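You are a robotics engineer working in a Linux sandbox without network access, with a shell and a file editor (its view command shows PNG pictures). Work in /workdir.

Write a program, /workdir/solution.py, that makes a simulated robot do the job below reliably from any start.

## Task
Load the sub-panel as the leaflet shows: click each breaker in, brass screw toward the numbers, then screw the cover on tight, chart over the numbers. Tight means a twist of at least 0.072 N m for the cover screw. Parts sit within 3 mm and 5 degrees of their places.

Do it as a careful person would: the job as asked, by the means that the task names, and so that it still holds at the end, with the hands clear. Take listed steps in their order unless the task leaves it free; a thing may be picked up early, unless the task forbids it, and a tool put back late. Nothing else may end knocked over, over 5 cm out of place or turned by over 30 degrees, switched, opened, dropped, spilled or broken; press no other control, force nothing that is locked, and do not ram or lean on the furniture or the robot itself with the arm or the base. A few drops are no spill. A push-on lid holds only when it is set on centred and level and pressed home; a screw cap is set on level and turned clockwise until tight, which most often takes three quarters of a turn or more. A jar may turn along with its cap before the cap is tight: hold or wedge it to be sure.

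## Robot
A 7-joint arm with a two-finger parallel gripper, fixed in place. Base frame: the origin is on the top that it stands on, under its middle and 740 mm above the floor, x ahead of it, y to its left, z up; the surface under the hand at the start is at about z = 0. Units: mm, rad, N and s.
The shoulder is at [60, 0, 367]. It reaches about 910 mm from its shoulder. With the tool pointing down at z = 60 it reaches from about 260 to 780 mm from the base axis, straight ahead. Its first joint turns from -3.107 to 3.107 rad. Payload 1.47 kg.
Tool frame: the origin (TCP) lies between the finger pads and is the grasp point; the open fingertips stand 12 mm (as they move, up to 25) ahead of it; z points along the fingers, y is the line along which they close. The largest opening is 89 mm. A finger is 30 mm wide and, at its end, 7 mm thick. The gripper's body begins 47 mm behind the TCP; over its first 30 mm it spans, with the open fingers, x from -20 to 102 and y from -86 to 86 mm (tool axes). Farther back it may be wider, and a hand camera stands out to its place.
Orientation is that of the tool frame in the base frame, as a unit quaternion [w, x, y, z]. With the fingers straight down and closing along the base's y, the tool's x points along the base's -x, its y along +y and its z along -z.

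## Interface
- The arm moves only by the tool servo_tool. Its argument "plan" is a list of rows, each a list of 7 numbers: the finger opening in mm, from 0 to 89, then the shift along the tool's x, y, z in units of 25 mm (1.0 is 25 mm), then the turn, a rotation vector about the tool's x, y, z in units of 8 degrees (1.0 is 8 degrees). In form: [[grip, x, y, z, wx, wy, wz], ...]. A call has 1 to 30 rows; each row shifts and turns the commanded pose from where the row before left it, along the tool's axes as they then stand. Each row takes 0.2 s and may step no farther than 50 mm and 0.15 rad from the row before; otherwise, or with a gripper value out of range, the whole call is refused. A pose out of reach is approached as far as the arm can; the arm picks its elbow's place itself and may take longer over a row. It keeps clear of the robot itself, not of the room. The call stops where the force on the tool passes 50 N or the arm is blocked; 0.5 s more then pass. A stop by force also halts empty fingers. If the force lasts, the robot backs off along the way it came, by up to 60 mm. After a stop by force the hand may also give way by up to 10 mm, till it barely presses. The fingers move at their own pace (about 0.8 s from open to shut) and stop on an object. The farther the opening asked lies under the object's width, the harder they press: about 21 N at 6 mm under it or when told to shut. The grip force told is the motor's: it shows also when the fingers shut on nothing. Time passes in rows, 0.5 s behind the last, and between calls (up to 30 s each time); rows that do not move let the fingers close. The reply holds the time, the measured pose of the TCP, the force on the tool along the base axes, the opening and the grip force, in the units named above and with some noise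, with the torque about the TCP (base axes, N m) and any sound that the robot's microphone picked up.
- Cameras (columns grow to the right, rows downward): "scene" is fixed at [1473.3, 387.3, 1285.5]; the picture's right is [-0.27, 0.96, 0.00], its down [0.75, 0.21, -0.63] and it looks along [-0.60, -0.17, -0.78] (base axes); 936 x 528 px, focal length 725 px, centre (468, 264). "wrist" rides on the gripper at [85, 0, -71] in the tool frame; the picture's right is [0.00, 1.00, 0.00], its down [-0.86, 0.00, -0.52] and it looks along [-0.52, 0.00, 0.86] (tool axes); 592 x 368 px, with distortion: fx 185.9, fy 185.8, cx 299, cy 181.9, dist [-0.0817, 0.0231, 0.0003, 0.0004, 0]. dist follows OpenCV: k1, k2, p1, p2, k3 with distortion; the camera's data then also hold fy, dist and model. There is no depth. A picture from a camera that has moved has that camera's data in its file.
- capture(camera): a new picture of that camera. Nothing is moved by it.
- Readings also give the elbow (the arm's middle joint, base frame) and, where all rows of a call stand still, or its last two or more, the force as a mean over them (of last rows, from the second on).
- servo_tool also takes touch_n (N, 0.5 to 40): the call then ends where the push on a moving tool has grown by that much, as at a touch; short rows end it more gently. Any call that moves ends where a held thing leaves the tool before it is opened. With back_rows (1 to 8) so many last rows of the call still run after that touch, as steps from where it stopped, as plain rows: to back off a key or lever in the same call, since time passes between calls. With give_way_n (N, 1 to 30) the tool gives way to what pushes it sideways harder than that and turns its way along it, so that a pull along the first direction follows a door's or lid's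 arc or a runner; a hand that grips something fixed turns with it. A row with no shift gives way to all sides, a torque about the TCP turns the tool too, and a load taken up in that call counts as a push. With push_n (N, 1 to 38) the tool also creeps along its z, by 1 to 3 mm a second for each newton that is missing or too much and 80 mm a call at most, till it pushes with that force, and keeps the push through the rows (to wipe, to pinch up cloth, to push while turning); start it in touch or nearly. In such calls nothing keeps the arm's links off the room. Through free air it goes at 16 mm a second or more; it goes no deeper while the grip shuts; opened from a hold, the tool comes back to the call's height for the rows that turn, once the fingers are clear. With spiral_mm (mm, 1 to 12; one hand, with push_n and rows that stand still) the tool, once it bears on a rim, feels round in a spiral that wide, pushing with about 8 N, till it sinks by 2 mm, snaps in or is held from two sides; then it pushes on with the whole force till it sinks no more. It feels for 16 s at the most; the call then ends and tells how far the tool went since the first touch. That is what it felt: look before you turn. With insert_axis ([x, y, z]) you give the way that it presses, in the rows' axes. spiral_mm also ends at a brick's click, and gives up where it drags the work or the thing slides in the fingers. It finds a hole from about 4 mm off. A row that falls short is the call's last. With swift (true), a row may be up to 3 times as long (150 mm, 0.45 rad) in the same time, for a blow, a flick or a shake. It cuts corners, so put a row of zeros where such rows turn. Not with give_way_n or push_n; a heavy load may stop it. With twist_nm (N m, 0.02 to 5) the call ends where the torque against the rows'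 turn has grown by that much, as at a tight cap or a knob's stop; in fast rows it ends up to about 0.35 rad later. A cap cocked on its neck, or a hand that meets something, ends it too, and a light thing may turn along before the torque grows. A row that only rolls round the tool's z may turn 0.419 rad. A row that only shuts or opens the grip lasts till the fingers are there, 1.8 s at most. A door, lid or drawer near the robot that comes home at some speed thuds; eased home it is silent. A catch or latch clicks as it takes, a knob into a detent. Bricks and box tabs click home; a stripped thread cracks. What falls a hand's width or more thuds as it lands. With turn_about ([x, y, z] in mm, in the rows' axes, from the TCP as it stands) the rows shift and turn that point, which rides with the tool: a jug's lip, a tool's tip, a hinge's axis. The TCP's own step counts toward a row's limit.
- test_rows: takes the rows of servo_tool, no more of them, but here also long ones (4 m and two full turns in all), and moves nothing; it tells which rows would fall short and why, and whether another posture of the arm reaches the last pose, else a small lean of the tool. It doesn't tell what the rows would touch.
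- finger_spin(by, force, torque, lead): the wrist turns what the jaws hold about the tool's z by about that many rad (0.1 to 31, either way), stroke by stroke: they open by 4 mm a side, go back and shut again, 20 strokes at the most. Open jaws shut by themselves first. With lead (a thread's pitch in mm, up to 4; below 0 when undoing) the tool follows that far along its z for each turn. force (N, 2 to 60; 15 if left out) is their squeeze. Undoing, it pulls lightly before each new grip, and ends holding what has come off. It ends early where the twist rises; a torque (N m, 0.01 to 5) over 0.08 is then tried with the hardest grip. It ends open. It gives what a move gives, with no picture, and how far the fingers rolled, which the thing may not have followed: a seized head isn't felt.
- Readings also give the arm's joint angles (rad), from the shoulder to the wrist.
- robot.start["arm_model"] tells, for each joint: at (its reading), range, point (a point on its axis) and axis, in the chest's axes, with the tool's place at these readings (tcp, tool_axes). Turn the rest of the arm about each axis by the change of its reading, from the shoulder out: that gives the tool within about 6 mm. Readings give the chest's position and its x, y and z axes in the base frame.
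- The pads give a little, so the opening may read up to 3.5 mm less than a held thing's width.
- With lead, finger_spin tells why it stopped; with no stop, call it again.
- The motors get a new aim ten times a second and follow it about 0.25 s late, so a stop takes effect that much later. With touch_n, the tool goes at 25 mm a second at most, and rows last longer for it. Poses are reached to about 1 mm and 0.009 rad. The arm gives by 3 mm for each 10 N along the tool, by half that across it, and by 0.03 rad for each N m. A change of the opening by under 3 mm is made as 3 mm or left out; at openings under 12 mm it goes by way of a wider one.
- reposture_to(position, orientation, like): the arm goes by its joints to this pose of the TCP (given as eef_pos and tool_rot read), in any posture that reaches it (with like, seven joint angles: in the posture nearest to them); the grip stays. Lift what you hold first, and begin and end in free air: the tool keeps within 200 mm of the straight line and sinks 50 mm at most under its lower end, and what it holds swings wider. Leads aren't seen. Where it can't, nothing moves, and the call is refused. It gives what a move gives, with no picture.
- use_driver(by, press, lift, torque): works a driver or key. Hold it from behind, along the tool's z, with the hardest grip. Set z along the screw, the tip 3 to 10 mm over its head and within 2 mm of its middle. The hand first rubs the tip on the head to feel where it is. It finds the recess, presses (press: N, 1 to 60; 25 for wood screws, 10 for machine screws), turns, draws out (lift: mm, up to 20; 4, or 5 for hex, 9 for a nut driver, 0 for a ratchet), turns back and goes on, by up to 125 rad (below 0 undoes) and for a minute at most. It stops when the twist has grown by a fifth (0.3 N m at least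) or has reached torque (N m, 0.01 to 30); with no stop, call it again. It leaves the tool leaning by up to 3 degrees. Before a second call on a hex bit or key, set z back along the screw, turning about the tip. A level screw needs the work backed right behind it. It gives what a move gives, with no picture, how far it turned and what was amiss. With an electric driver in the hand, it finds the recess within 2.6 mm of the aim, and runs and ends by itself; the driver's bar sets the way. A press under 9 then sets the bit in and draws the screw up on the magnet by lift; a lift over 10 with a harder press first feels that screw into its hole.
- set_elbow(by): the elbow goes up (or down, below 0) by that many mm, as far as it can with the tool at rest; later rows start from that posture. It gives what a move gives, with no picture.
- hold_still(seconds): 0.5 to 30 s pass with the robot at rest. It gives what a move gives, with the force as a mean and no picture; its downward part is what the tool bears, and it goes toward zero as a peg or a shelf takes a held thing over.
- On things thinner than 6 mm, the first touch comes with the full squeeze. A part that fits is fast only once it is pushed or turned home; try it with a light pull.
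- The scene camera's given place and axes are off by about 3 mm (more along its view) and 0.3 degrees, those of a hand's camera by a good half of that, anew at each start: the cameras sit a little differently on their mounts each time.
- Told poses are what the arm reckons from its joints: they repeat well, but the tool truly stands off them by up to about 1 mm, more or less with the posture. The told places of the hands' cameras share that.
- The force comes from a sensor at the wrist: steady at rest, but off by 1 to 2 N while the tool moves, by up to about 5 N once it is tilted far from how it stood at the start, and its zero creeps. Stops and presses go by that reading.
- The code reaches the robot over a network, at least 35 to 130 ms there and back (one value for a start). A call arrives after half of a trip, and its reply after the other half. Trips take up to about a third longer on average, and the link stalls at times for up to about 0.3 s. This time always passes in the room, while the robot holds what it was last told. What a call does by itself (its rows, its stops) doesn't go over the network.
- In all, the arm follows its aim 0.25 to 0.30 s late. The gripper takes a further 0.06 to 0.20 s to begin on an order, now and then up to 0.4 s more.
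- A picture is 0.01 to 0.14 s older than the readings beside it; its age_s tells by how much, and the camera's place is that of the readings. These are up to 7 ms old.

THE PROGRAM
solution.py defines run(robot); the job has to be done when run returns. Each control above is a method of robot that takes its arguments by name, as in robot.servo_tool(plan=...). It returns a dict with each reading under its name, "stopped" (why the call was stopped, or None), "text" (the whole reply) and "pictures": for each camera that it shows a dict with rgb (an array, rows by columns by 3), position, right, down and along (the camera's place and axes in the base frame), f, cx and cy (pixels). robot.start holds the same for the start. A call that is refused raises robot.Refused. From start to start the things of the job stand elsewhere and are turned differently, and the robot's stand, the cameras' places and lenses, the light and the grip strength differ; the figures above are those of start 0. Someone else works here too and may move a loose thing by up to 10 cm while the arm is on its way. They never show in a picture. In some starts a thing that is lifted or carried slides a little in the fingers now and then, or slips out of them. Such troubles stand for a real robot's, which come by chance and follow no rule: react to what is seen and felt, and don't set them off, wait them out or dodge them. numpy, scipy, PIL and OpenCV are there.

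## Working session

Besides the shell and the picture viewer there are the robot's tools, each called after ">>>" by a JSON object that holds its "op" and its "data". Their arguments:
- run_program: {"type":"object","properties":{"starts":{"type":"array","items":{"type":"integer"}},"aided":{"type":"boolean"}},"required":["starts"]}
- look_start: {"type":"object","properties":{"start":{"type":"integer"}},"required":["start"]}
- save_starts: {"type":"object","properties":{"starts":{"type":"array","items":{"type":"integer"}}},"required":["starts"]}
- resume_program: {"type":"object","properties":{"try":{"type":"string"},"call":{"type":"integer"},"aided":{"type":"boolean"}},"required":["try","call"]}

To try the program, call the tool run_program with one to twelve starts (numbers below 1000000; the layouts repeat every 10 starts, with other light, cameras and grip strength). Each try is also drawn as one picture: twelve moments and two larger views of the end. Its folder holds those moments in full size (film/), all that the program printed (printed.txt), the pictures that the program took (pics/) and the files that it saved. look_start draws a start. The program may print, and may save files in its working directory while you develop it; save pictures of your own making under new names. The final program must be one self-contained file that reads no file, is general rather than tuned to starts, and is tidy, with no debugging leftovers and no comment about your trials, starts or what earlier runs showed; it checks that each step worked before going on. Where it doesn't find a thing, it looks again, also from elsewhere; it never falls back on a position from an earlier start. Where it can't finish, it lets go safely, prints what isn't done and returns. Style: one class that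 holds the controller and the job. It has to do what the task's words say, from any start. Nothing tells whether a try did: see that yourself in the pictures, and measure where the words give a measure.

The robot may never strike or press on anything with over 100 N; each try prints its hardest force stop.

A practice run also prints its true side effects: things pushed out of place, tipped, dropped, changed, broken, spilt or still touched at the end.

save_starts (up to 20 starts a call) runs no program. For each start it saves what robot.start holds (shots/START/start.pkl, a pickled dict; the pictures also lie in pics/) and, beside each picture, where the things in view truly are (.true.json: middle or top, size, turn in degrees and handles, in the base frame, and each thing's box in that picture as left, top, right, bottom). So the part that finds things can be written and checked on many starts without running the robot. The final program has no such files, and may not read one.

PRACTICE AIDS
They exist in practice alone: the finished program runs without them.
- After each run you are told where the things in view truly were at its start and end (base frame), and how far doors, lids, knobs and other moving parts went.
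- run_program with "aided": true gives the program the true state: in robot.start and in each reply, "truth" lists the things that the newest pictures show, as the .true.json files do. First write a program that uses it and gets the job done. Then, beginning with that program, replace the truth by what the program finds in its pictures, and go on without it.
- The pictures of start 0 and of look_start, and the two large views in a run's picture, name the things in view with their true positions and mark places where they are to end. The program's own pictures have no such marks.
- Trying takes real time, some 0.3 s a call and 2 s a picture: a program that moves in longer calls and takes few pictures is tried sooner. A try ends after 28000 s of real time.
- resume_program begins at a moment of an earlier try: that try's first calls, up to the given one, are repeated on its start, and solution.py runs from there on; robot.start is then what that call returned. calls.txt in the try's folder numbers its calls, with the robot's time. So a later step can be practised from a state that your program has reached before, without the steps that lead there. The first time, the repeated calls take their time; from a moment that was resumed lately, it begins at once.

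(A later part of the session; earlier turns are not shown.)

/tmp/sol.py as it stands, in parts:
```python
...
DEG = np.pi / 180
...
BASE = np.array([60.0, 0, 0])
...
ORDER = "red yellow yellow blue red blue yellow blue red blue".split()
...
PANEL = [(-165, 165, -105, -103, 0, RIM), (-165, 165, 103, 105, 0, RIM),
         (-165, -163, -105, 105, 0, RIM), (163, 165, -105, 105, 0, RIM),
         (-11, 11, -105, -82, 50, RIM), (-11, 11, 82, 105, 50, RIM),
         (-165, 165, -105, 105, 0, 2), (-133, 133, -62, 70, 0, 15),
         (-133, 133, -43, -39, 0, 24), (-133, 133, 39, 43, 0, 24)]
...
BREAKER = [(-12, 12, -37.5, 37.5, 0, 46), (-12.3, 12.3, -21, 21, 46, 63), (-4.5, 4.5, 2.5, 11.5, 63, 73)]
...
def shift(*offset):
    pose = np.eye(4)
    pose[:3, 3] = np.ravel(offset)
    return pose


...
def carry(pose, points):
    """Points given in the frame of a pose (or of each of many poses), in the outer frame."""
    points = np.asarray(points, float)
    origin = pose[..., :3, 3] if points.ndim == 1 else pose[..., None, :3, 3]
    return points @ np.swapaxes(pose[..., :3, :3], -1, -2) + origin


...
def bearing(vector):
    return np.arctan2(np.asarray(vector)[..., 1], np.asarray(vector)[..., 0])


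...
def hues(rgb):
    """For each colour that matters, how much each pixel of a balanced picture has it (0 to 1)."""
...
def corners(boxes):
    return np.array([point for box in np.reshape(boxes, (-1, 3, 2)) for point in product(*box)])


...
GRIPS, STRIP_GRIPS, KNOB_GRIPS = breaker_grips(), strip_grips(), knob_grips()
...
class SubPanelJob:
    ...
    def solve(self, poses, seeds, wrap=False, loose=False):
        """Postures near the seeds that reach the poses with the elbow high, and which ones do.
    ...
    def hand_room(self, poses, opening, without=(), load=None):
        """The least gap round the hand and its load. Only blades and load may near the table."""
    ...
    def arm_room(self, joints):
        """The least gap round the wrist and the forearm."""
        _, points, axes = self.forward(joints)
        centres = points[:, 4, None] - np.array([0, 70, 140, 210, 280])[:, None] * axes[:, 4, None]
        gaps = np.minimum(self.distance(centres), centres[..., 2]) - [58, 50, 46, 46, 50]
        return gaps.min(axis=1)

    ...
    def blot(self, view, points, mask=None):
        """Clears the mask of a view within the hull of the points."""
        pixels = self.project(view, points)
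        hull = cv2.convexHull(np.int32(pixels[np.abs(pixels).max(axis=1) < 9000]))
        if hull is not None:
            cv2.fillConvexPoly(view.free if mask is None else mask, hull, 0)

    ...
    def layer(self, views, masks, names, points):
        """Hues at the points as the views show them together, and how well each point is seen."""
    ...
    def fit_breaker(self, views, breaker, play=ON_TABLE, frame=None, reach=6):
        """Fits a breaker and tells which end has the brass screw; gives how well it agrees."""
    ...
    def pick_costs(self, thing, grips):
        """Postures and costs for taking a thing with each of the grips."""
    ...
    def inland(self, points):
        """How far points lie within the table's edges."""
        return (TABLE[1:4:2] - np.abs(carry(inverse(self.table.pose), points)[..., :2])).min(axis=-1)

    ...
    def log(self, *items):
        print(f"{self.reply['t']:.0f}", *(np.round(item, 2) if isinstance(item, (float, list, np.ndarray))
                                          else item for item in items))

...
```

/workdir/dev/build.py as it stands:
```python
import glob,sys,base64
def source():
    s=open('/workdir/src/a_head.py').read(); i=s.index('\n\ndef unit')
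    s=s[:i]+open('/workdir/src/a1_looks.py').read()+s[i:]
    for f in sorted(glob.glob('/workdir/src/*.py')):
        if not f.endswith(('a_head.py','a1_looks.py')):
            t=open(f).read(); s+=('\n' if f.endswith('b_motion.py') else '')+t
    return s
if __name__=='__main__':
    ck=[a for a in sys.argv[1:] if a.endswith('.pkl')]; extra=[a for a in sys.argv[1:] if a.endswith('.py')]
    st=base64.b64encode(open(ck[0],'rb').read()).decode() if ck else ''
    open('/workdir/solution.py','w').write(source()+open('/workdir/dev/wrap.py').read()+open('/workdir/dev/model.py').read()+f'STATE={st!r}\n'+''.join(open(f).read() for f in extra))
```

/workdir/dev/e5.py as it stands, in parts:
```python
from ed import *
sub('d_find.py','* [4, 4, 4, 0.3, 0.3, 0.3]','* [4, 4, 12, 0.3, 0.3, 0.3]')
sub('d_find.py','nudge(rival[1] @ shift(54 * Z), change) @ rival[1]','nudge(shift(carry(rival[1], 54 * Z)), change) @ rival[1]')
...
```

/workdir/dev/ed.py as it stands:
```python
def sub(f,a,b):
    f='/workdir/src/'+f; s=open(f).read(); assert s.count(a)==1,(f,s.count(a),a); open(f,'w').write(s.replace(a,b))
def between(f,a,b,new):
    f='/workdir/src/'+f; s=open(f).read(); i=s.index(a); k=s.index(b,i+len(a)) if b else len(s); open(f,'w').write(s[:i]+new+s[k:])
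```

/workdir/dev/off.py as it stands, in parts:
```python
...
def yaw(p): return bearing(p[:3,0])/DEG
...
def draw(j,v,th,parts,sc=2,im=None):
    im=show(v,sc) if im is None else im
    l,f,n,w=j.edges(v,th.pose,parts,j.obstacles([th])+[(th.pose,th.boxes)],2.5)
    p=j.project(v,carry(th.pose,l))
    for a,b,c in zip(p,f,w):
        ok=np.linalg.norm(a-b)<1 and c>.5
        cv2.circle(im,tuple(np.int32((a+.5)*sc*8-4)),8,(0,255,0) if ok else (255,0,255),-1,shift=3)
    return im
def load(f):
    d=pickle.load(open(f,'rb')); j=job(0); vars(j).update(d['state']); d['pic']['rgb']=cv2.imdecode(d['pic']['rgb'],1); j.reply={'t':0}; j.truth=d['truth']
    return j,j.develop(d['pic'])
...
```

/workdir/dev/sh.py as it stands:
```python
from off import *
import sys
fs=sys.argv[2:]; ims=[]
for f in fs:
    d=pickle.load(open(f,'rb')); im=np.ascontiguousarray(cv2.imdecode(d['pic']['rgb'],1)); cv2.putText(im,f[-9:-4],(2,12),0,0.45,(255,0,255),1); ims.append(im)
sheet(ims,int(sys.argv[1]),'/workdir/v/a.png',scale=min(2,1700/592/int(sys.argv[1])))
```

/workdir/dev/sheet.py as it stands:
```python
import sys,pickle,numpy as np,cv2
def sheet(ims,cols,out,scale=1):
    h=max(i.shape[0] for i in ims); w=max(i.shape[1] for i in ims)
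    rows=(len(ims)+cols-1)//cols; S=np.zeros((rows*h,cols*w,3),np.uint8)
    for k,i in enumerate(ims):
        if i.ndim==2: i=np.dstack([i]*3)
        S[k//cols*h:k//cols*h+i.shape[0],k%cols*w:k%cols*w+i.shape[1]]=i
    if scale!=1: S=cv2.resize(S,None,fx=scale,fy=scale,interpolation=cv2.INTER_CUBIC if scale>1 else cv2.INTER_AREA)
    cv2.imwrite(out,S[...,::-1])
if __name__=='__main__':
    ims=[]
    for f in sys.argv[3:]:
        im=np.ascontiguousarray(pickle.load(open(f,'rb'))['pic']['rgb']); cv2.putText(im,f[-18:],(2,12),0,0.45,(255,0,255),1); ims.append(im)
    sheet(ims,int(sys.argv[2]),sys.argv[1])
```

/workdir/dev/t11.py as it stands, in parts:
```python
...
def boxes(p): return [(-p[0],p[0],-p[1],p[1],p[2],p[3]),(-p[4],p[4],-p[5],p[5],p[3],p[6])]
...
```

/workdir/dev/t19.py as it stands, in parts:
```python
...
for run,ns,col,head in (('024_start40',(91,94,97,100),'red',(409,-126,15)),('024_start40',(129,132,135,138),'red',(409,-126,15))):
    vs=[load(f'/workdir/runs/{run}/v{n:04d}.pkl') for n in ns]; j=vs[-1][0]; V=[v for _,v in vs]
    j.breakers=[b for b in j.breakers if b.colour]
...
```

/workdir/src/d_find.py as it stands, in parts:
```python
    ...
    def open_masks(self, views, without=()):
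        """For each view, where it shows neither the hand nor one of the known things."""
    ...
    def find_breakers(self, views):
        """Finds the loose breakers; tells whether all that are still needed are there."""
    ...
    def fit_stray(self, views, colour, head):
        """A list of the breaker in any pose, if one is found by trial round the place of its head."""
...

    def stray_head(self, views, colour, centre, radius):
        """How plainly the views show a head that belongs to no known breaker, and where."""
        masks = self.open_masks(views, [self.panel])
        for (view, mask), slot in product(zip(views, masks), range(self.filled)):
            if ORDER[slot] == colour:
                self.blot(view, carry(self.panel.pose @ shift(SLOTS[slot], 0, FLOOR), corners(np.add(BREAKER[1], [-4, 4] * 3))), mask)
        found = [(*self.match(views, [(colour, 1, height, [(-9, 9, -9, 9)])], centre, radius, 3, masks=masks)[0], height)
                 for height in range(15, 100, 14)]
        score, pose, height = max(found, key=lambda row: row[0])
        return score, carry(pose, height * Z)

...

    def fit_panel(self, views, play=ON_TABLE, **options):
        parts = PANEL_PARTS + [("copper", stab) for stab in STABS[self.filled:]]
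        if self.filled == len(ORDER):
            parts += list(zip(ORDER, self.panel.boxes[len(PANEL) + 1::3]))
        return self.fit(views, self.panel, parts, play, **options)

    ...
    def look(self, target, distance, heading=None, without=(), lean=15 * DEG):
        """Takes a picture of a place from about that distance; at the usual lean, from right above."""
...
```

View /workdir/v/a.png

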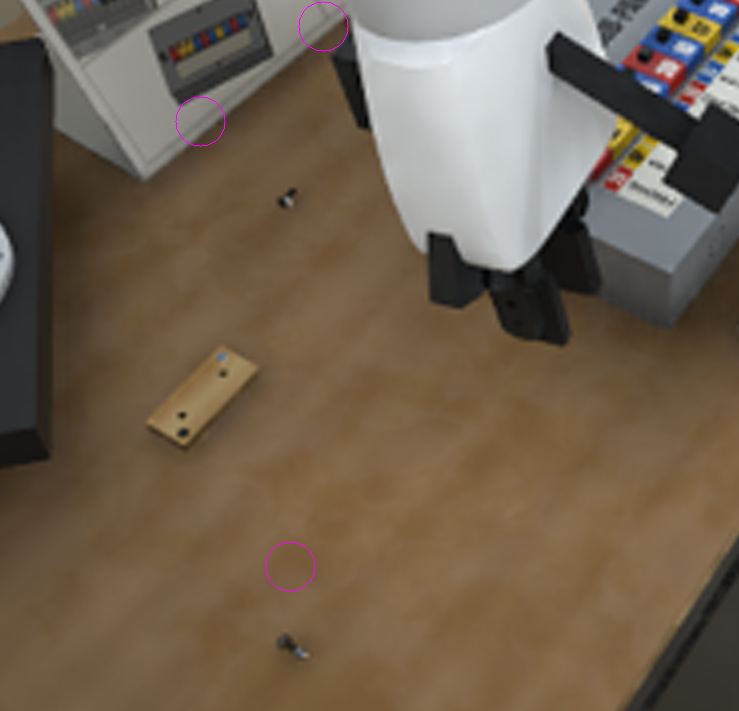

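```bash
cd /workdir/dev; R=../runs; sed -n '/stage 17/,$p' $R/035_start63/log.txt | cut -c1-130 | grep -v again| head -12; tail -18 $R/035_start64/log.txt | cut -c1-170; sed -n 143,153p $R/035_start64/trace.txt | cut -c1-250; grep -n "SETBACK\|stray\|set \|down \|CHECK\|breakers" $R/035_start65/log.txt | cut -c1-130 | sed -n '12,80p'
```

```text
900 t1644 CHECKPOINT 900 stage 17
904 t1650 driver 0.78 [-3.04  1.63 -0.24] [708.64 -92.78  14.97]
907 t1656 SETBACK no way to shift the driver
928 t1680 breakers 0 of 0
932 t1688 driver 0.7 [-2.11  1.72 -0.54] [709.25 -92.12  14.61]
935 t1693 SETBACK no way to shift the driver
956 t1720 breakers 0 of 0
960 t1727 driver 0.73 [-3.1   1.64 -0.24] [708.58 -92.82  14.98]
963 t1732 SETBACK no free place for the driver
984 t1758 breakers 0 of 0
988 t1766 driver 0.72 [-3.01  1.03 -0.22] [709.05 -93.21  14.99]
991 t1772 SETBACK no free place for the driver
    globals().get('experiment', Dev.work)(j)
    ~~~~~~~~~~~~~~~~~~~~~~~~~~~~~~~~~~~~~^^^
  File "solution.py", line 1976, in work
    self.attempt(*step)
    ~~~~~~~~~~~~^^^^^^^
  File "solution.py", line 1948, in attempt
    self.look_again()
    ~~~~~~~~~~~~~~~^^
  File "solution.py", line 1142, in look_again
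    agreement = fitter(views, reach=3)
  File "solution.py", line 1035, in fit_panel
    return self.fit(views, self.panel, parts, play, **options)
           ~~~~~~~~^^^^^^^^^^^^^^^^^^^^^^^^^^^^^^^^^^^^^^^^^^^
  File "solution.py", line 838, in fit
    clarity = np.concatenate([mark[3] for mark in marks])
ValueError: need at least one array to concatenate

152 t268 END 222.27 46.81
143 reposture_to {} t=253.8 eef_pos=[359.5, 93.9, 115.4] ft_force=[0.5, 0.0, 0.9] torque=[0.02, 0.1, 0.0] opening=56.3
144 reposture_to {} t=255.7 eef_pos=[225.7, 83.3, 148.2] ft_force=[0.1, 0.2, 0.4] torque=[0.0, 0.03, 0.0] opening=56.3
145 servo_tool {'plan': (2, [-40.0, 0.0, 69.3], 56.0)} t=256.9 eef_pos=[225.4, 83.3, 68.4] ft_force=[-0.1, -0.1, 0.3] torque=[0.05, -0.01, 0.01] opening=56.3
146 servo_tool {'plan': (4, [0.0, 0.0, 45.0], 56.0), 'touch_n': 5} t=259.4 eef_pos=[238.3, 65.5, 29.4] ft_force=[-0.3, 0.2, 0.9] torque=[0.03, 0.0, 0.01] opening=56.3
147 servo_tool {'plan': (1, [0.0, 0.0, 0.0], 56.0)} t=260.3 eef_pos=[238.2, 65.5, 29.7] ft_force=[-0.2, 0.1, 0.8] torque=[0.04, -0.01, 0.0] opening=56.3
148 servo_tool {'plan': (1, [0.0, 0.0, 0.0], 0.0)} t=262.1 eef_pos=[238.3, 65.5, 29.7] ft_force=[-0.1, 0.3, 0.7] torque=[-0.02, 0.0, 0.0] opening=42.0
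149 servo_tool {'plan': (6, [40.0, -0.0, -69.3], 0.0)} t=264.4 eef_pos=[237.9, 65.0, 107.9] ft_force=[0.0, 0.0, 0.8] torque=[0.03, 0.02, -0.01] opening=31.3 stopped=stopped in row 6: the held thing left the tool; the commanded pose is now the measure
150 hold_still {'seconds': 0.5} t=265.5 eef_pos=[238.1, 65.2, 107.6] ft_force=[-0.2, 0.1, 0.7] torque=[0.02, 0.0, 0.0] opening=0.0
151 servo_tool {'plan': (3, [-0.1, -0.1, -45.0], 0.0)} t=266.8 eef_pos=[225.3, 83.2, 147.7] ft_force=[0.2, 0.1, 0.8] torque=[0.05, 0.05, -0.01] opening=0.0
152 servo_tool {'plan': (1, [0.0, 0.0, 0.0], 89.0)} t=268.5 eef_pos=[225.4, 83.0, 147.4] ft_force=[0.0, 0.0, 0.7] torque=[0.04, 0.03, -0.01] opening=88.7
41:166 t271 set upright 50.0 42 [415.92 133.89]
44:186 t299 down 1.68
53:210 t336 CHECKPOINT 210 stage 4
55:213 t340 set upright 50.0 42 [ 322.47 -412.18]
58:230 t364 down 1.55
65:258 t406 CHECKPOINT 258 stage 5
67:261 t411 set upright 35.0 75 [ 334.54 -350.03]
70:281 t440 down 2.09
77:304 t482 CHECKPOINT 304 stage 6
79:308 t488 set upright 40.0 42 [570.73 250.43]
82:324 t519 down 1.76
85:337 t541 SETBACK the arm was stopped: stopped in row 14: the held thing left the tool; the commanded pose is now the measured o
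88:359 t566 stray head blue 0.5 [82. 36. 15.]
89:379 t605 stray blue [ -886.38 -1167.92 -1243.13]
90:391 t626 stray head blue 0.5 [82. 36. 15.]
91:409 t663 stray blue [-1331.66 -1331.88 -1358.95]
92:409 t663 breakers 4 of 5
95:413 t675 set upright 55.0 75 [ 286.4  -317.79]
98:432 t703 down 0.84
105:461 t745 CHECKPOINT 461 stage 7
107:464 t748 set lying 90.0 46.5 [ 491.83 -178.73]
110:477 t766 down 2.2
112:482 t771 set upright 50.0 42 [ 383.65 -121.78]
115:500 t796 down 1.74
117:511 t817 SETBACK the arm was stopped: stopped in row 2: the held thing left the tool; the commanded pose is now the measured o
119:515 t821 down 19.9
122:537 t847 stray head blue 0.5 [625.  21.  57.]
123:549 t872 stray blue [3642.58 3605.44 3605.08]
124:549 t872 breakers 4 of 4
125:552 t881 set upright 30.0 42 [550.72 215.67]
128:568 t905 down 10.33
129:568 t905 SETBACK something lies in the way
131:575 t917 down 0.3
134:597 t942 stray head blue 0.5 [604.  36.  85.]
135:609 t968 stray blue [1060.03 1003.93 1003.82]
136:609 t968 breakers 4 of 4
140:624 t994 set upright 55.0 75 [501.27 176.37]
143:642 t1021 down 0.64
145:649 t1031 set upright 20.0 42 [481.55 156.88]
148:661 t1051 down 1.98
150:666 t1059 set upright 30.0 42 [562.67 236.76]
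153:678 t1076 down 0.33
160:708 t1121 CHECKPOINT 708 stage 8
163:718 t1135 SETBACK the arm was stopped: stopped in row 6: the held thing left the tool; the commanded pose is now the measured 
166:740 t1158 stray head blue 0.5 [562. 201.  57.]
167:752 t1182 stray blue [1967.4  1956.78 1927.39]
168:752 t1182 breakers 3 of 3
169:755 t1191 set upright 30.0 42 [468.26 188.77]
172:768 t1210 down 1.68
179:794 t1247 CHECKPOINT 794 stage 9
181:797 t1252 set upright 60.0 42 [ 446.66 -188.58]
184:809 t1276 down 1.97
186:816 t1284 SETBACK a breaker is not where it was
189:837 t1307 stray head blue 0.5 [406. 258.  15.]
190:850 t1330 stray blue [-4071.   -4132.28 -4225.36]
191:860 t1349 stray head blue 0.5 [ -74. -243.   15.]
192:875 t1378 stray blue [-3740.81 -4281.1  -4388.46]
193:875 t1378 breakers 1 of 2
200:902 t1431 CHECKPOINT 902 stage 10
201:902 t1431 SETBACK no blue breaker is in sight
204:923 t1456 stray head blue 0.5 [625.  21.  57.]
205:935 t1476 stray blue [-1716.8  -1720.63 -1721.11]
206:944 t1493 stray head blue 0.5 [625.  21.  57.]
207:956 t1514 stray blue [1346.3  1340.8  1208.36]
208:956 t1514 breakers 1 of 1
209:956 t1514 SETBACK no way to take the breaker
212:977 t1542 stray head blue 0.5 [ 88. -66.  15.]
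213:995 t1572 stray blue [-1689.95 -1699.49 -1703.39]
214:1006 t1592 stray head blue 0.5 [ 88. -66.  15.]
```

```bash
cd /workdir/dev; R=../runs; sed -n 143,146p $R/035_start64/calls.txt | cut -c1-400; grep -n "set \|inspect" $R/035_start64/log.txt | tail -4; ls $R/035_start64/ | grep "^v01[34]"
```

```text
143 253.8 s reposture_to
144 255.7 s reposture_to
145 256.9 s servo_tool
146 259.4 s servo_tool
22:95 t172 set upright 50.0 42 [ 289.95 -259.66]
26:112 t204 inspect yellow upright 1.0 1.99 [2.31 3.08 0.  ]
33:141 t249 inspect yellow lying 0.91 0.15 [-0.24  0.27  0.  ]
34:141 t249 set upright 60.0 42 [341.56 191.6 ]
v0141.pkl
```

```bash
cd /workdir/dev; cat > /tmp/e.py <<'EOF'
from off import *
j,v=load('/workdir/runs/035_start64/v0141.pkl')
b=min(j.breakers,key=lambda b:np.linalg.norm(b.pose[:2,3]-[260,35]))
joints,costs=j.pick_costs(b,GRIPS)
k=min(np.flatnonzero(np.isfinite(costs)),key=lambda k:np.linalg.norm((b.pose@GRIPS[k].pose)[:3,3]-[238.3,65.5,29.6])+costs[k]*0.1)
p=b.pose@GRIPS[k].pose; print(p,costs[k],joints[k])
p=shift(78*Z)@p@shift(-45*Z); q,ok=j.solve(p[None],joints[k][None]); print(p[:3,3],q,ok)
j.pose=p; j.joints=q[0]; j.grip=89.
rises=np.array([0.0, 40, 80, 130, 190, 260, 340]); raised=np.array([shift(Z*r)@p for r in rises])
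f,ok=j.solve(raised,np.tile(q[0],(7,1))); print(f,ok,j.hand_room(raised,89),j.arm_room(f))
EOF
./py /tmp/e.py
```

```text
[[  0.5   -0.82   0.29 238.18]
 [ -0.71  -0.58  -0.41  64.71]
 [  0.5    0.    -0.87  29.31]
 [  0.     0.     0.     1.  ]] 2.824863907782115 [ 1.37  0.53  0.01  2.72  2.17 -0.46  0.18]
[225.18  83.08 146.28] [[ 1.28  0.21  0.    2.73  2.45 -0.67 -0.26]] [ True]
[[ 1.28  0.21  0.    2.73  2.45 -0.67 -0.26]
 [ 1.24  0.06  0.    2.72  2.54 -0.79 -0.42]
 [ 1.21 -0.08  0.    2.69  2.6  -0.92 -0.56]
 [ 1.18 -0.22  0.    2.63  2.64 -1.08 -0.69]
 [ 1.14 -0.33  0.    2.53  2.67 -1.27 -0.83]
 [ 1.08 -0.4   0.02  2.36  2.69 -1.46 -0.97]
 [ 0.54 -0.4   0.35  2.1   2.77 -1.56 -1.3 ]] [ True  True  True  True  True False False] [16.32 16.32 16.32 16.32 16.32 33.98 80.2 ] [ 31.84  58.79  94.91 107.69 108.47 111.05  70.85]
```

```bash
cd /workdir/dev; R=../runs/035_start65; ls $R | grep "^v0[3-8]" | tr '\n' ' '; ./py sh.py 3 $R/v0353.pkl $R/v0356.pkl $R/v0359.pkl $R/v0816.pkl $R/v0830.pkl $R/v0833.pkl; sed -n 181,192p $R/log.txt | cut -c1-150
```

```text
v0308.pkl v0321.pkl v0330.pkl v0344.pkl v0347.pkl v0350.pkl v0353.pkl v0356.pkl v0359.pkl v0364.pkl v0372.pkl v0376.pkl v0379.pkl v0385.pkl v0388.pkl v0391.pkl v0395.pkl v0402.pkl v0406.pkl v0409.pkl v0413.pkl v0429.pkl v0439.pkl v0449.pkl v0464.pkl v0474.pkl v0482.pkl v0497.pkl v0505.pkl v0522.pkl v0525.pkl v0528.pkl v0531.pkl v0534.pkl v0537.pkl v0540.pkl v0543.pkl v0546.pkl v0549.pkl v0552.pkl v0566.pkl v0582.pkl v0585.pkl v0588.pkl v0591.pkl v0594.pkl v0597.pkl v0600.pkl v0603.pkl v0606.pkl v0609.pkl v0624.pkl v0639.pkl v0649.pkl v0658.pkl v0666.pkl v0675.pkl v0685.pkl v0698.pkl v0711.pkl v0725.pkl v0728.pkl v0731.pkl v0734.pkl v0737.pkl v0740.pkl v0743.pkl v0746.pkl v0749.pkl v0752.pkl v0755.pkl v0765.pkl v0773.pkl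 v0782.pkl v0797.pkl v0806.pkl v0816.pkl v0822.pkl v0825.pkl v0828.pkl v0831.pkl v0834.pkl v0837.pkl v0840.pkl v0843.pkl v0846.pkl v0850.pkl v0854.pkl v0857.pkl v0860.pkl v0866.pkl v0869.pkl v0872.pkl v0875.pkl v0879.pkl v0890.pkl 797 t1252 set upright 60.0 42 [ 446.66 -188.58]
803 t1265 carry True 20.0 58 0.0 1.25 102.85
806 t1272 held 0.19 [-3.28 -0.01 -1.56] [-0.01  0.15  0.02]
809 t1276 down 1.97
816 t1284 inspect red upright 0.09 0.26 [2.78 2.08 0.  ]
816 t1284 SETBACK a breaker is not where it was
837 t1307 again 0.93 [0.14 0.21 0.  ]
837 t1307 again 0.91 [ 0.38  0.04 -0.1 ]
837 t1307 stray head blue 0.5 [406. 258.  15.]
850 t1330 stray blue [-4071.   -4132.28 -4225.36]
860 t1349 stray head blue 0.5 [ -74. -243.   15.]
875 t1378 stray blue [-3740.81 -4281.1  -4388.46]Traceback (most recent call last):
  File "/workdir/dev/sh.py", line 5, in <module>
    d=pickle.load(open(f,'rb')); im=np.ascontiguousarray(cv2.imdecode(d['pic']['rgb'],1)); cv2.putText(im,f[-9:-4],(2,12),0,0.45,(255,0,255),1); ims.append(im)
                  ~~~~^^^^^^^^
FileNotFoundError: [Errno 2] No such file or directory: '../runs/035_start65/v0830.pkl'
```

```bash
cd /workdir/dev; R=../runs/035_start65; ./py sh.py 3 $R/v0353.pkl $R/v0356.pkl $R/v0359.pkl $R/v0816.pkl $R/v0831.pkl $R/v0834.pkl $R/v0806.pkl $R/v0566.pkl $R/v0540.pkl
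```

```text
(no output)
```

View /workdir/v/a.png

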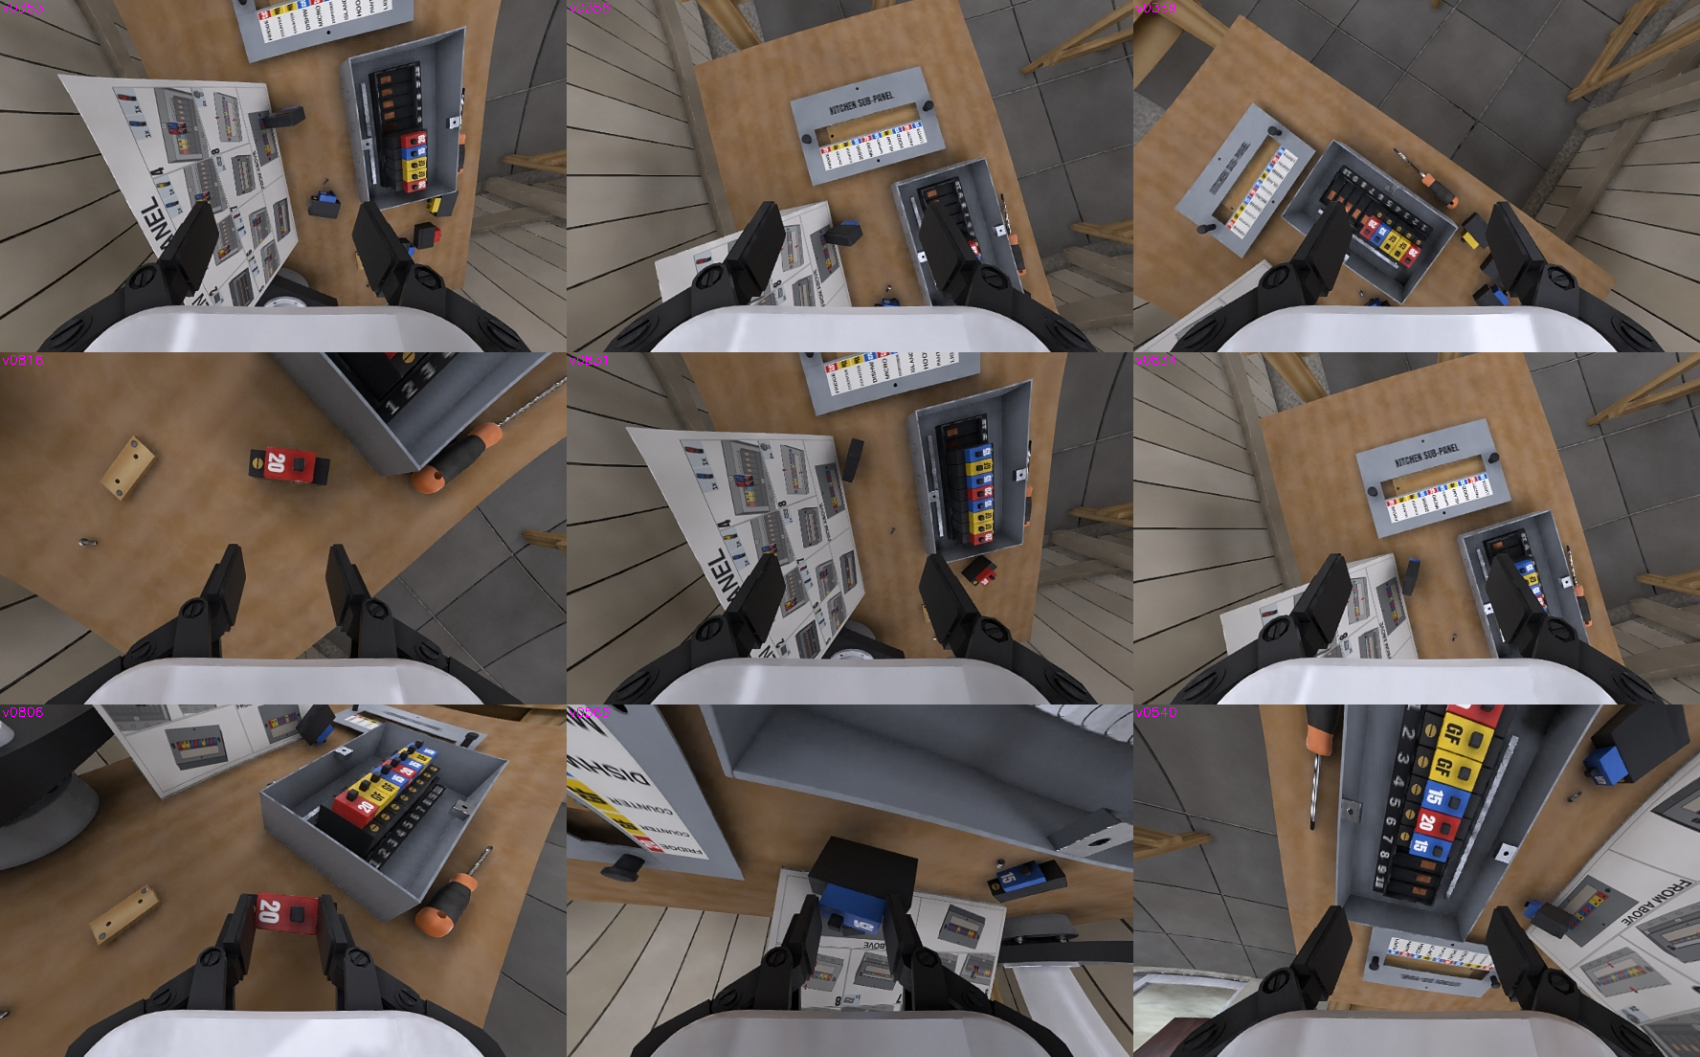

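```bash
cd /workdir/dev; R=../runs/035_start65; sed -n 506,520p $R/trace.txt | cut -c1-230; sed -n 112,140p $R/log.txt | cut -c1-130; cat > /tmp/e.py <<'EOF'
from off import *
ims=[]
j,v=load('/workdir/runs/035_start65/v0816.pkl')
b=min(j.breakers,key=lambda b:np.linalg.norm(b.pose[:2,3]-[446,-188]))
print([t for t in j.truth if 'twenty' in t['name']], b.pose[:3,3], yaw(b.pose))
print(j.fit_breaker([v],b), b.pose[:3,3], yaw(b.pose))
parts = [("black", BREAKER[0]), (b.colour, BREAKER[1])]
im=draw(j,v,b,parts,4); ims.append(im[250:700,850:1550]); ims.append(cv2.resize(np.uint8(255*v.hues['red']),None,fx=4,fy=4)[250:700,850:1550])
print(v.rgb[110:125:3,300:312:4], j.whites[-3:])
sheet(ims,2,'/workdir/v/a.png')
EOF
./py /tmp/e.py
```

```text
506 servo_tool {'plan': (1, [0.0, 0.0, 0.0], 56.0)} t=805.1 eef_pos=[383.7, -177.6, 126.1] ft_force=[0.3, 0.2, -1.1] torque=[0.03, 0.05, 0.01] opening=56.4
507 reposture_to {} t=810.7 eef_pos=[380.8, -125.6, 116.6] ft_force=[0.1, 0.1, -1.0] torque=[-0.01, 0.01, -0.01] opening=56.4
508 servo_tool {'plan': (4, [0.0, 0.0, 45.0], 56.0), 'touch_n': 5} t=813.1 eef_pos=[381.0, -126.0, 72.1] ft_force=[0.2, 0.2, -1.0] torque=[-0.02, 0.04, 0.0] opening=56.4
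509 servo_tool {'plan': (1, [0.0, 0.0, 0.0], 56.0)} t=813.9 eef_pos=[381.0, -125.7, 71.9] ft_force=[0.3, 0.2, -1.0] torque=[-0.02, 0.04, 0.0] opening=56.4
510 servo_tool {'plan': (1, [0.0, 0.0, 0.0], 0.0)} t=815.7 eef_pos=[381.0, -125.7, 72.1] ft_force=[0.3, 0.2, -0.8] torque=[-0.02, 0.04, -0.01] opening=41.9
511 servo_tool {'plan': (2, [0.0, 0.0, -20.0], 0.0)} t=817.3 eef_pos=[380.9, -125.7, 91.9] ft_force=[0.5, -0.1, -1.1] torque=[-0.02, 0.03, -0.01] opening=23.2 stopped=stopped in row 2: the held thing left the tool; the commanded p
512 hold_still {'seconds': 0.5} t=818.4 eef_pos=[380.9, -125.7, 91.9] ft_force=[-0.2, 0.2, -0.9] torque=[-0.02, -0.03, -0.01] opening=8.7
513 reposture_to {} t=819.3 eef_pos=[380.5, -125.6, 96.8] ft_force=[0.2, 0.1, -2.3] torque=[-0.02, 0.03, 0.0] opening=8.7
514 servo_tool {'plan': (1, [0.0, 0.0, 0.0], 0.0)} t=820.1 eef_pos=[380.6, -125.6, 96.7] ft_force=[0.1, 0.0, -2.3] torque=[0.01, 0.0, -0.01] opening=8.7
515 servo_tool {'plan': (2, [0.0, -0.0, 15.0], 0.0), 'touch_n': 4} t=821.3 eef_pos=[381.1, -125.8, 92.0] ft_force=[-0.1, 0.3, -1.0] torque=[-0.04, -0.02, 0.0] opening=8.7 stopped=stopped in row 2: the force on the tool changed by 
516 servo_tool {'plan': (23, [0.0, 0.0, 92.0], 0.0), 'touch_n': 4} t=822.2 eef_pos=[381.4, -125.9, 92.0] ft_force=[-0.2, 0.1, -0.7] torque=[0.0, -0.02, 0.0] opening=8.7 stopped=stopped in row 2: the force on the tool changed by as
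517 servo_tool {'plan': (1, [0.0, 0.0, 0.0], 56.0)} t=823.7 eef_pos=[381.4, -125.9, 91.9] ft_force=[0.0, 0.0, -0.9] torque=[0.01, 0.0, 0.0] opening=56.1
518 servo_tool {'plan': (3, [0.0, 0.0, -45.0], 56.0)} t=824.9 eef_pos=[380.6, -126.1, 137.2] ft_force=[0.3, 0.0, -1.1] torque=[0.01, 0.03, -0.01] opening=56.1
519 servo_tool {'plan': (1, [0.0, 0.0, 0.0], 89.0)} t=826.3 eef_pos=[380.7, -126.2, 137.2] ft_force=[0.3, 0.0, -1.2] torque=[0.0, 0.04, 0.0] opening=88.7
520 reposture_to {} t=829.1 eef_pos=[196.0, -375.9, 340.5] ft_force=[0.1, 0.2, -1.2] torque=[-0.06, 0.0, -0.01] opening=88.7
482 t771 set upright 50.0 42 [ 383.65 -121.78]
489 t783 carry True 20.0 44 0.0 0.01 99.98
497 t792 held 0.74 [-0.53 -1.39 -0.53] [-0.73 -0.19  0.68]
500 t796 down 1.74
505 t804 inspect yellow upright 1.0 1.98 [-0.51 -0.23  0.  ]
511 t817 SETBACK the arm was stopped: stopped in row 2: the held thing left the tool; the commanded pose is now the measured one
512 t818 carry True 0.0 3 0.0 0.28 97.1
515 t821 down 19.9
537 t847 again 0.92 [0.12 0.4  0.  ]
537 t847 again 0.92 [0.05 0.03 0.1 ]
537 t847 stray head blue 0.5 [625.  21.  57.]
549 t872 stray blue [3642.58 3605.44 3605.08]
549 t872 breakers 4 of 4
552 t881 set upright 30.0 42 [550.72 215.67]
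562 t897 carry True 90.0 29 6.0 1.25 188.12
566 t903 held 0.1 [-0.16 -0.06  0.92] [-0.04 -0.17 -0.02]
568 t905 down 10.33
568 t905 SETBACK something lies in the way
570 t907 carry True 15.0 28 70.0 1.26 191.37
575 t917 down 0.3
597 t942 again 0.92 [-0.09  0.53  0.  ]
597 t942 again 0.9 [-0.22 -0.12 -0.16]
597 t942 stray head blue 0.5 [604.  36.  85.]
609 t968 stray blue [1060.03 1003.93 1003.82]
609 t968 breakers 4 of 4
615 t983 press 12.73 [-0.3  -0.39  1.3 ] 5
618 t988 pressed [-0.3  -0.19  0.2 ] 6
624 t994 inspect blue lying 0.96 0.4 [ 0.81 -1.01  0.  ]
624 t994 set upright 55.0 75 [501.27 176.37]
[{'name': 'twenty amp breaker', 'centre': [524.0, -63.0, 53.0], 'size': [25.0, 75.0, 73.0], 'yaw': 45.0, 'tilt': 0, 'foot_top_z': [16.0, 89.0]}, {'name': 'twenty amp breaker', 'centre': [596.0, 9.0, 53.0], 'size': [25.0, 75.0, 73.0], 'yaw': 45.0, 'tilt': 0, 'foot_top_z': [16.0, 89.0]}, {'name': 'twenty amp breaker', 'centre': [450.0, -169.0, 37.0], 'size': [25.0, 75.0, 73.0], 'yaw': -97.0, 'tilt': 0, 'foot_top_z': [0.0, 73.0]}] [ 446.66 -188.58    0.  ] -90.00000000000001
0.08759135955054406 [ 449.44 -186.5     0.  ] -88.40179274536344
[[[0.76 0.2  0.19]
  [0.72 0.18 0.16]
  [0.46 0.21 0.21]]

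 [[0.76 0.21 0.19]
  [0.7  0.17 0.15]
  [0.27 0.21 0.21]]

 [[0.73 0.18 0.16]
  [0.67 0.17 0.15]
  [0.24 0.22 0.23]]

 [[0.76 0.2  0.18]
  [0.65 0.17 0.15]
  [0.24 0.23 0.25]]

 [[0.77 0.2  0.18]
  [0.66 0.17 0.15]
  [0.2  0.13 0.13]]] [array([0.99, 0.98, 1.04], dtype=float32), array([0.98, 0.98, 1.04], dtype=float32), array([0.98, 0.98, 1.04], dtype=float32)]
```

View /workdir/v/a.png

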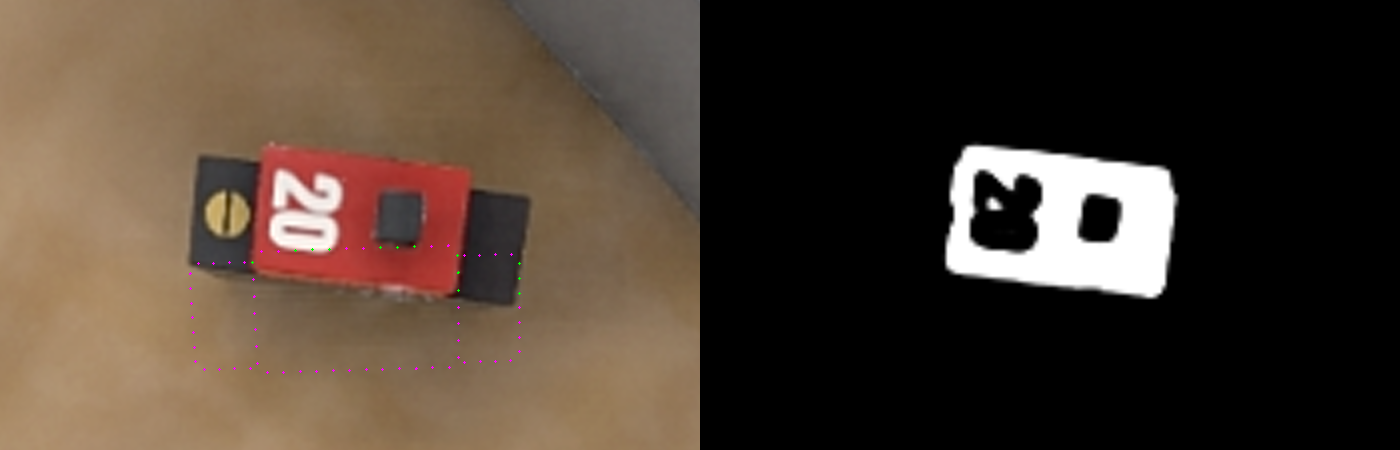

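```bash
cd /workdir/dev; cat > /tmp/e.py <<'EOF'
from ed import *
between('d_find.py','''    def stray_head(''','''    def fit_panel(''','''    def patch(self, views, hue, centre, radius):
        """How plainly the views show a patch of that hue that belongs to no known thing, and where."""
        masks = self.open_masks(views, [] if hue == "black" else [self.panel])
        for (view, mask), colour, head in [(pair, *slot) for pair in zip(views, masks)
                                           for slot in zip(ORDER, self.panel.boxes[len(PANEL) + 1::3])]:
            if colour == hue:
                self.blot(view, carry(self.panel.pose, corners(np.add(head, [-4, 4] * 3))), mask)
        line, found = np.arange(-radius, radius + 1, 3.0), []
        for height in range(15, 100, 14):
            points = np.dstack([*np.meshgrid(line + centre[0], line + centre[1]), np.full((len(line),) * 2, height)])
            shown, known = self.layer(views, masks, [hue], points)
            scores = cv2.blur(shown[..., 0] * known * (self.inland(points) > 15), (7, 7))
            found.append((scores.max(), points.reshape(-1, 3)[scores.argmax()]))
        return max(found, key=lambda pair: pair[0])

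    def find_strays(self, views):
        """Finds breakers that have fallen askew, against others or into the panel, by head or body."""
        wanted = ORDER[self.filled:]
        for hue, colour in [(hue or colour, colour) for hue in (None, None, "black") for colour in sorted(set(wanted))]:
            if [other.colour for other in self.breakers].count(colour) == wanted.count(colour):
                continue
            score, place = self.patch(views, hue, (400, 0), 480)
            self.log("stray head", hue, score, place)
            if score < 0.25:
                continue
            unknown = SimpleNamespace(pose=shift(place * [1, 1, 0]), boxes=[(-45, 45, -45, 45, 0, 90)], colour=None)
            self.breakers.append(unknown)
            try:
                close = [self.look(place, 220, bearing(place - BASE) + side * DEG, [unknown], -10 * DEG)
                         for side in (-135, -45, 45, 135)]
            finally:
                self.breakers.pop()
            self.breakers += self.fit_stray(close, colour, self.patch(close, hue, place, 40)[1], 23 if hue == "black" else 54)
        return len(self.breakers) == len(wanted)

''')
EOF
./py /tmp/e.py; cat > /tmp/e.py <<'EOF'
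from off import *
def group(run,ns):
    vs=[]
    for n in ns: j,v=load(f'/workdir/runs/{run}/v{n:04d}.pkl'); vs.append(v)
    return j,vs
for ns in ((344,347,350,353,356,359),(522,525,528,531,534,537),(822,825,828,831,834,837),(725,728,731,734,737,740)):
    j,vs=group('035_start65',ns); j.doubted=[]
    j.find_breakers(vs); print(len(j.breakers),10-j.filled,[(t['centre'],t['tilt']) for t in j.truth if 'fifteen' in t['name'] and t['centre'][2]!=53])
    for hue in ('blue','red','yellow','black'): print(hue,j.patch(vs,hue,(400,0),480))
EOF
./py /tmp/e.py
```

```text
4 5 [([365.0, 57.0, 12.0], 90), ([502.0, 251.0, 36.0], 139), ([349.0, -241.0, 12.0], 90)]
blue (np.float32(0.30693918), array([517., 246.,  15.]))
red (np.float32(0.01829894), array([589.,  -6.,  71.]))
yellow (np.float32(0.09553391), array([ 508., -195.,   43.]))
black (np.float32(0.99994123), array([493., 255.,  43.]))
3 4 [([365.0, 57.0, 12.0], 90), ([502.0, 251.0, 36.0], 139)]
blue (np.float32(0.315741), array([517., 246.,  15.]))
red (np.float32(0.034487), array([622.,  60.,  15.]))
yellow (np.float32(0.2057257), array([ 376., -117.,   85.]))
black (np.float32(0.9999993), array([505., 246.,  57.]))
1 2 [([522.0, 264.0, 34.0], 134)]
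blue (np.float32(0.22818771), array([541., 270.,  15.]))
red (np.float32(0.062017728), array([ 442., -168.,   71.]))
yellow (np.float32(0.048420705), array([574., -45.,  29.]))
black (np.float32(0.9997478), array([529., 267.,  43.]))
2 3 [([569.0, 208.0, 37.0], 0), ([522.0, 264.0, 34.0], 134)]
blue (np.float32(0.32842895), array([547., 207.,  99.]))
red (np.float32(0.030681903), array([592.,  -9.,  71.]))
yellow (np.float32(0.06311251), array([652.,  30.,  43.]))
black (np.float32(0.99984443), array([505., 261.,  15.]))
```

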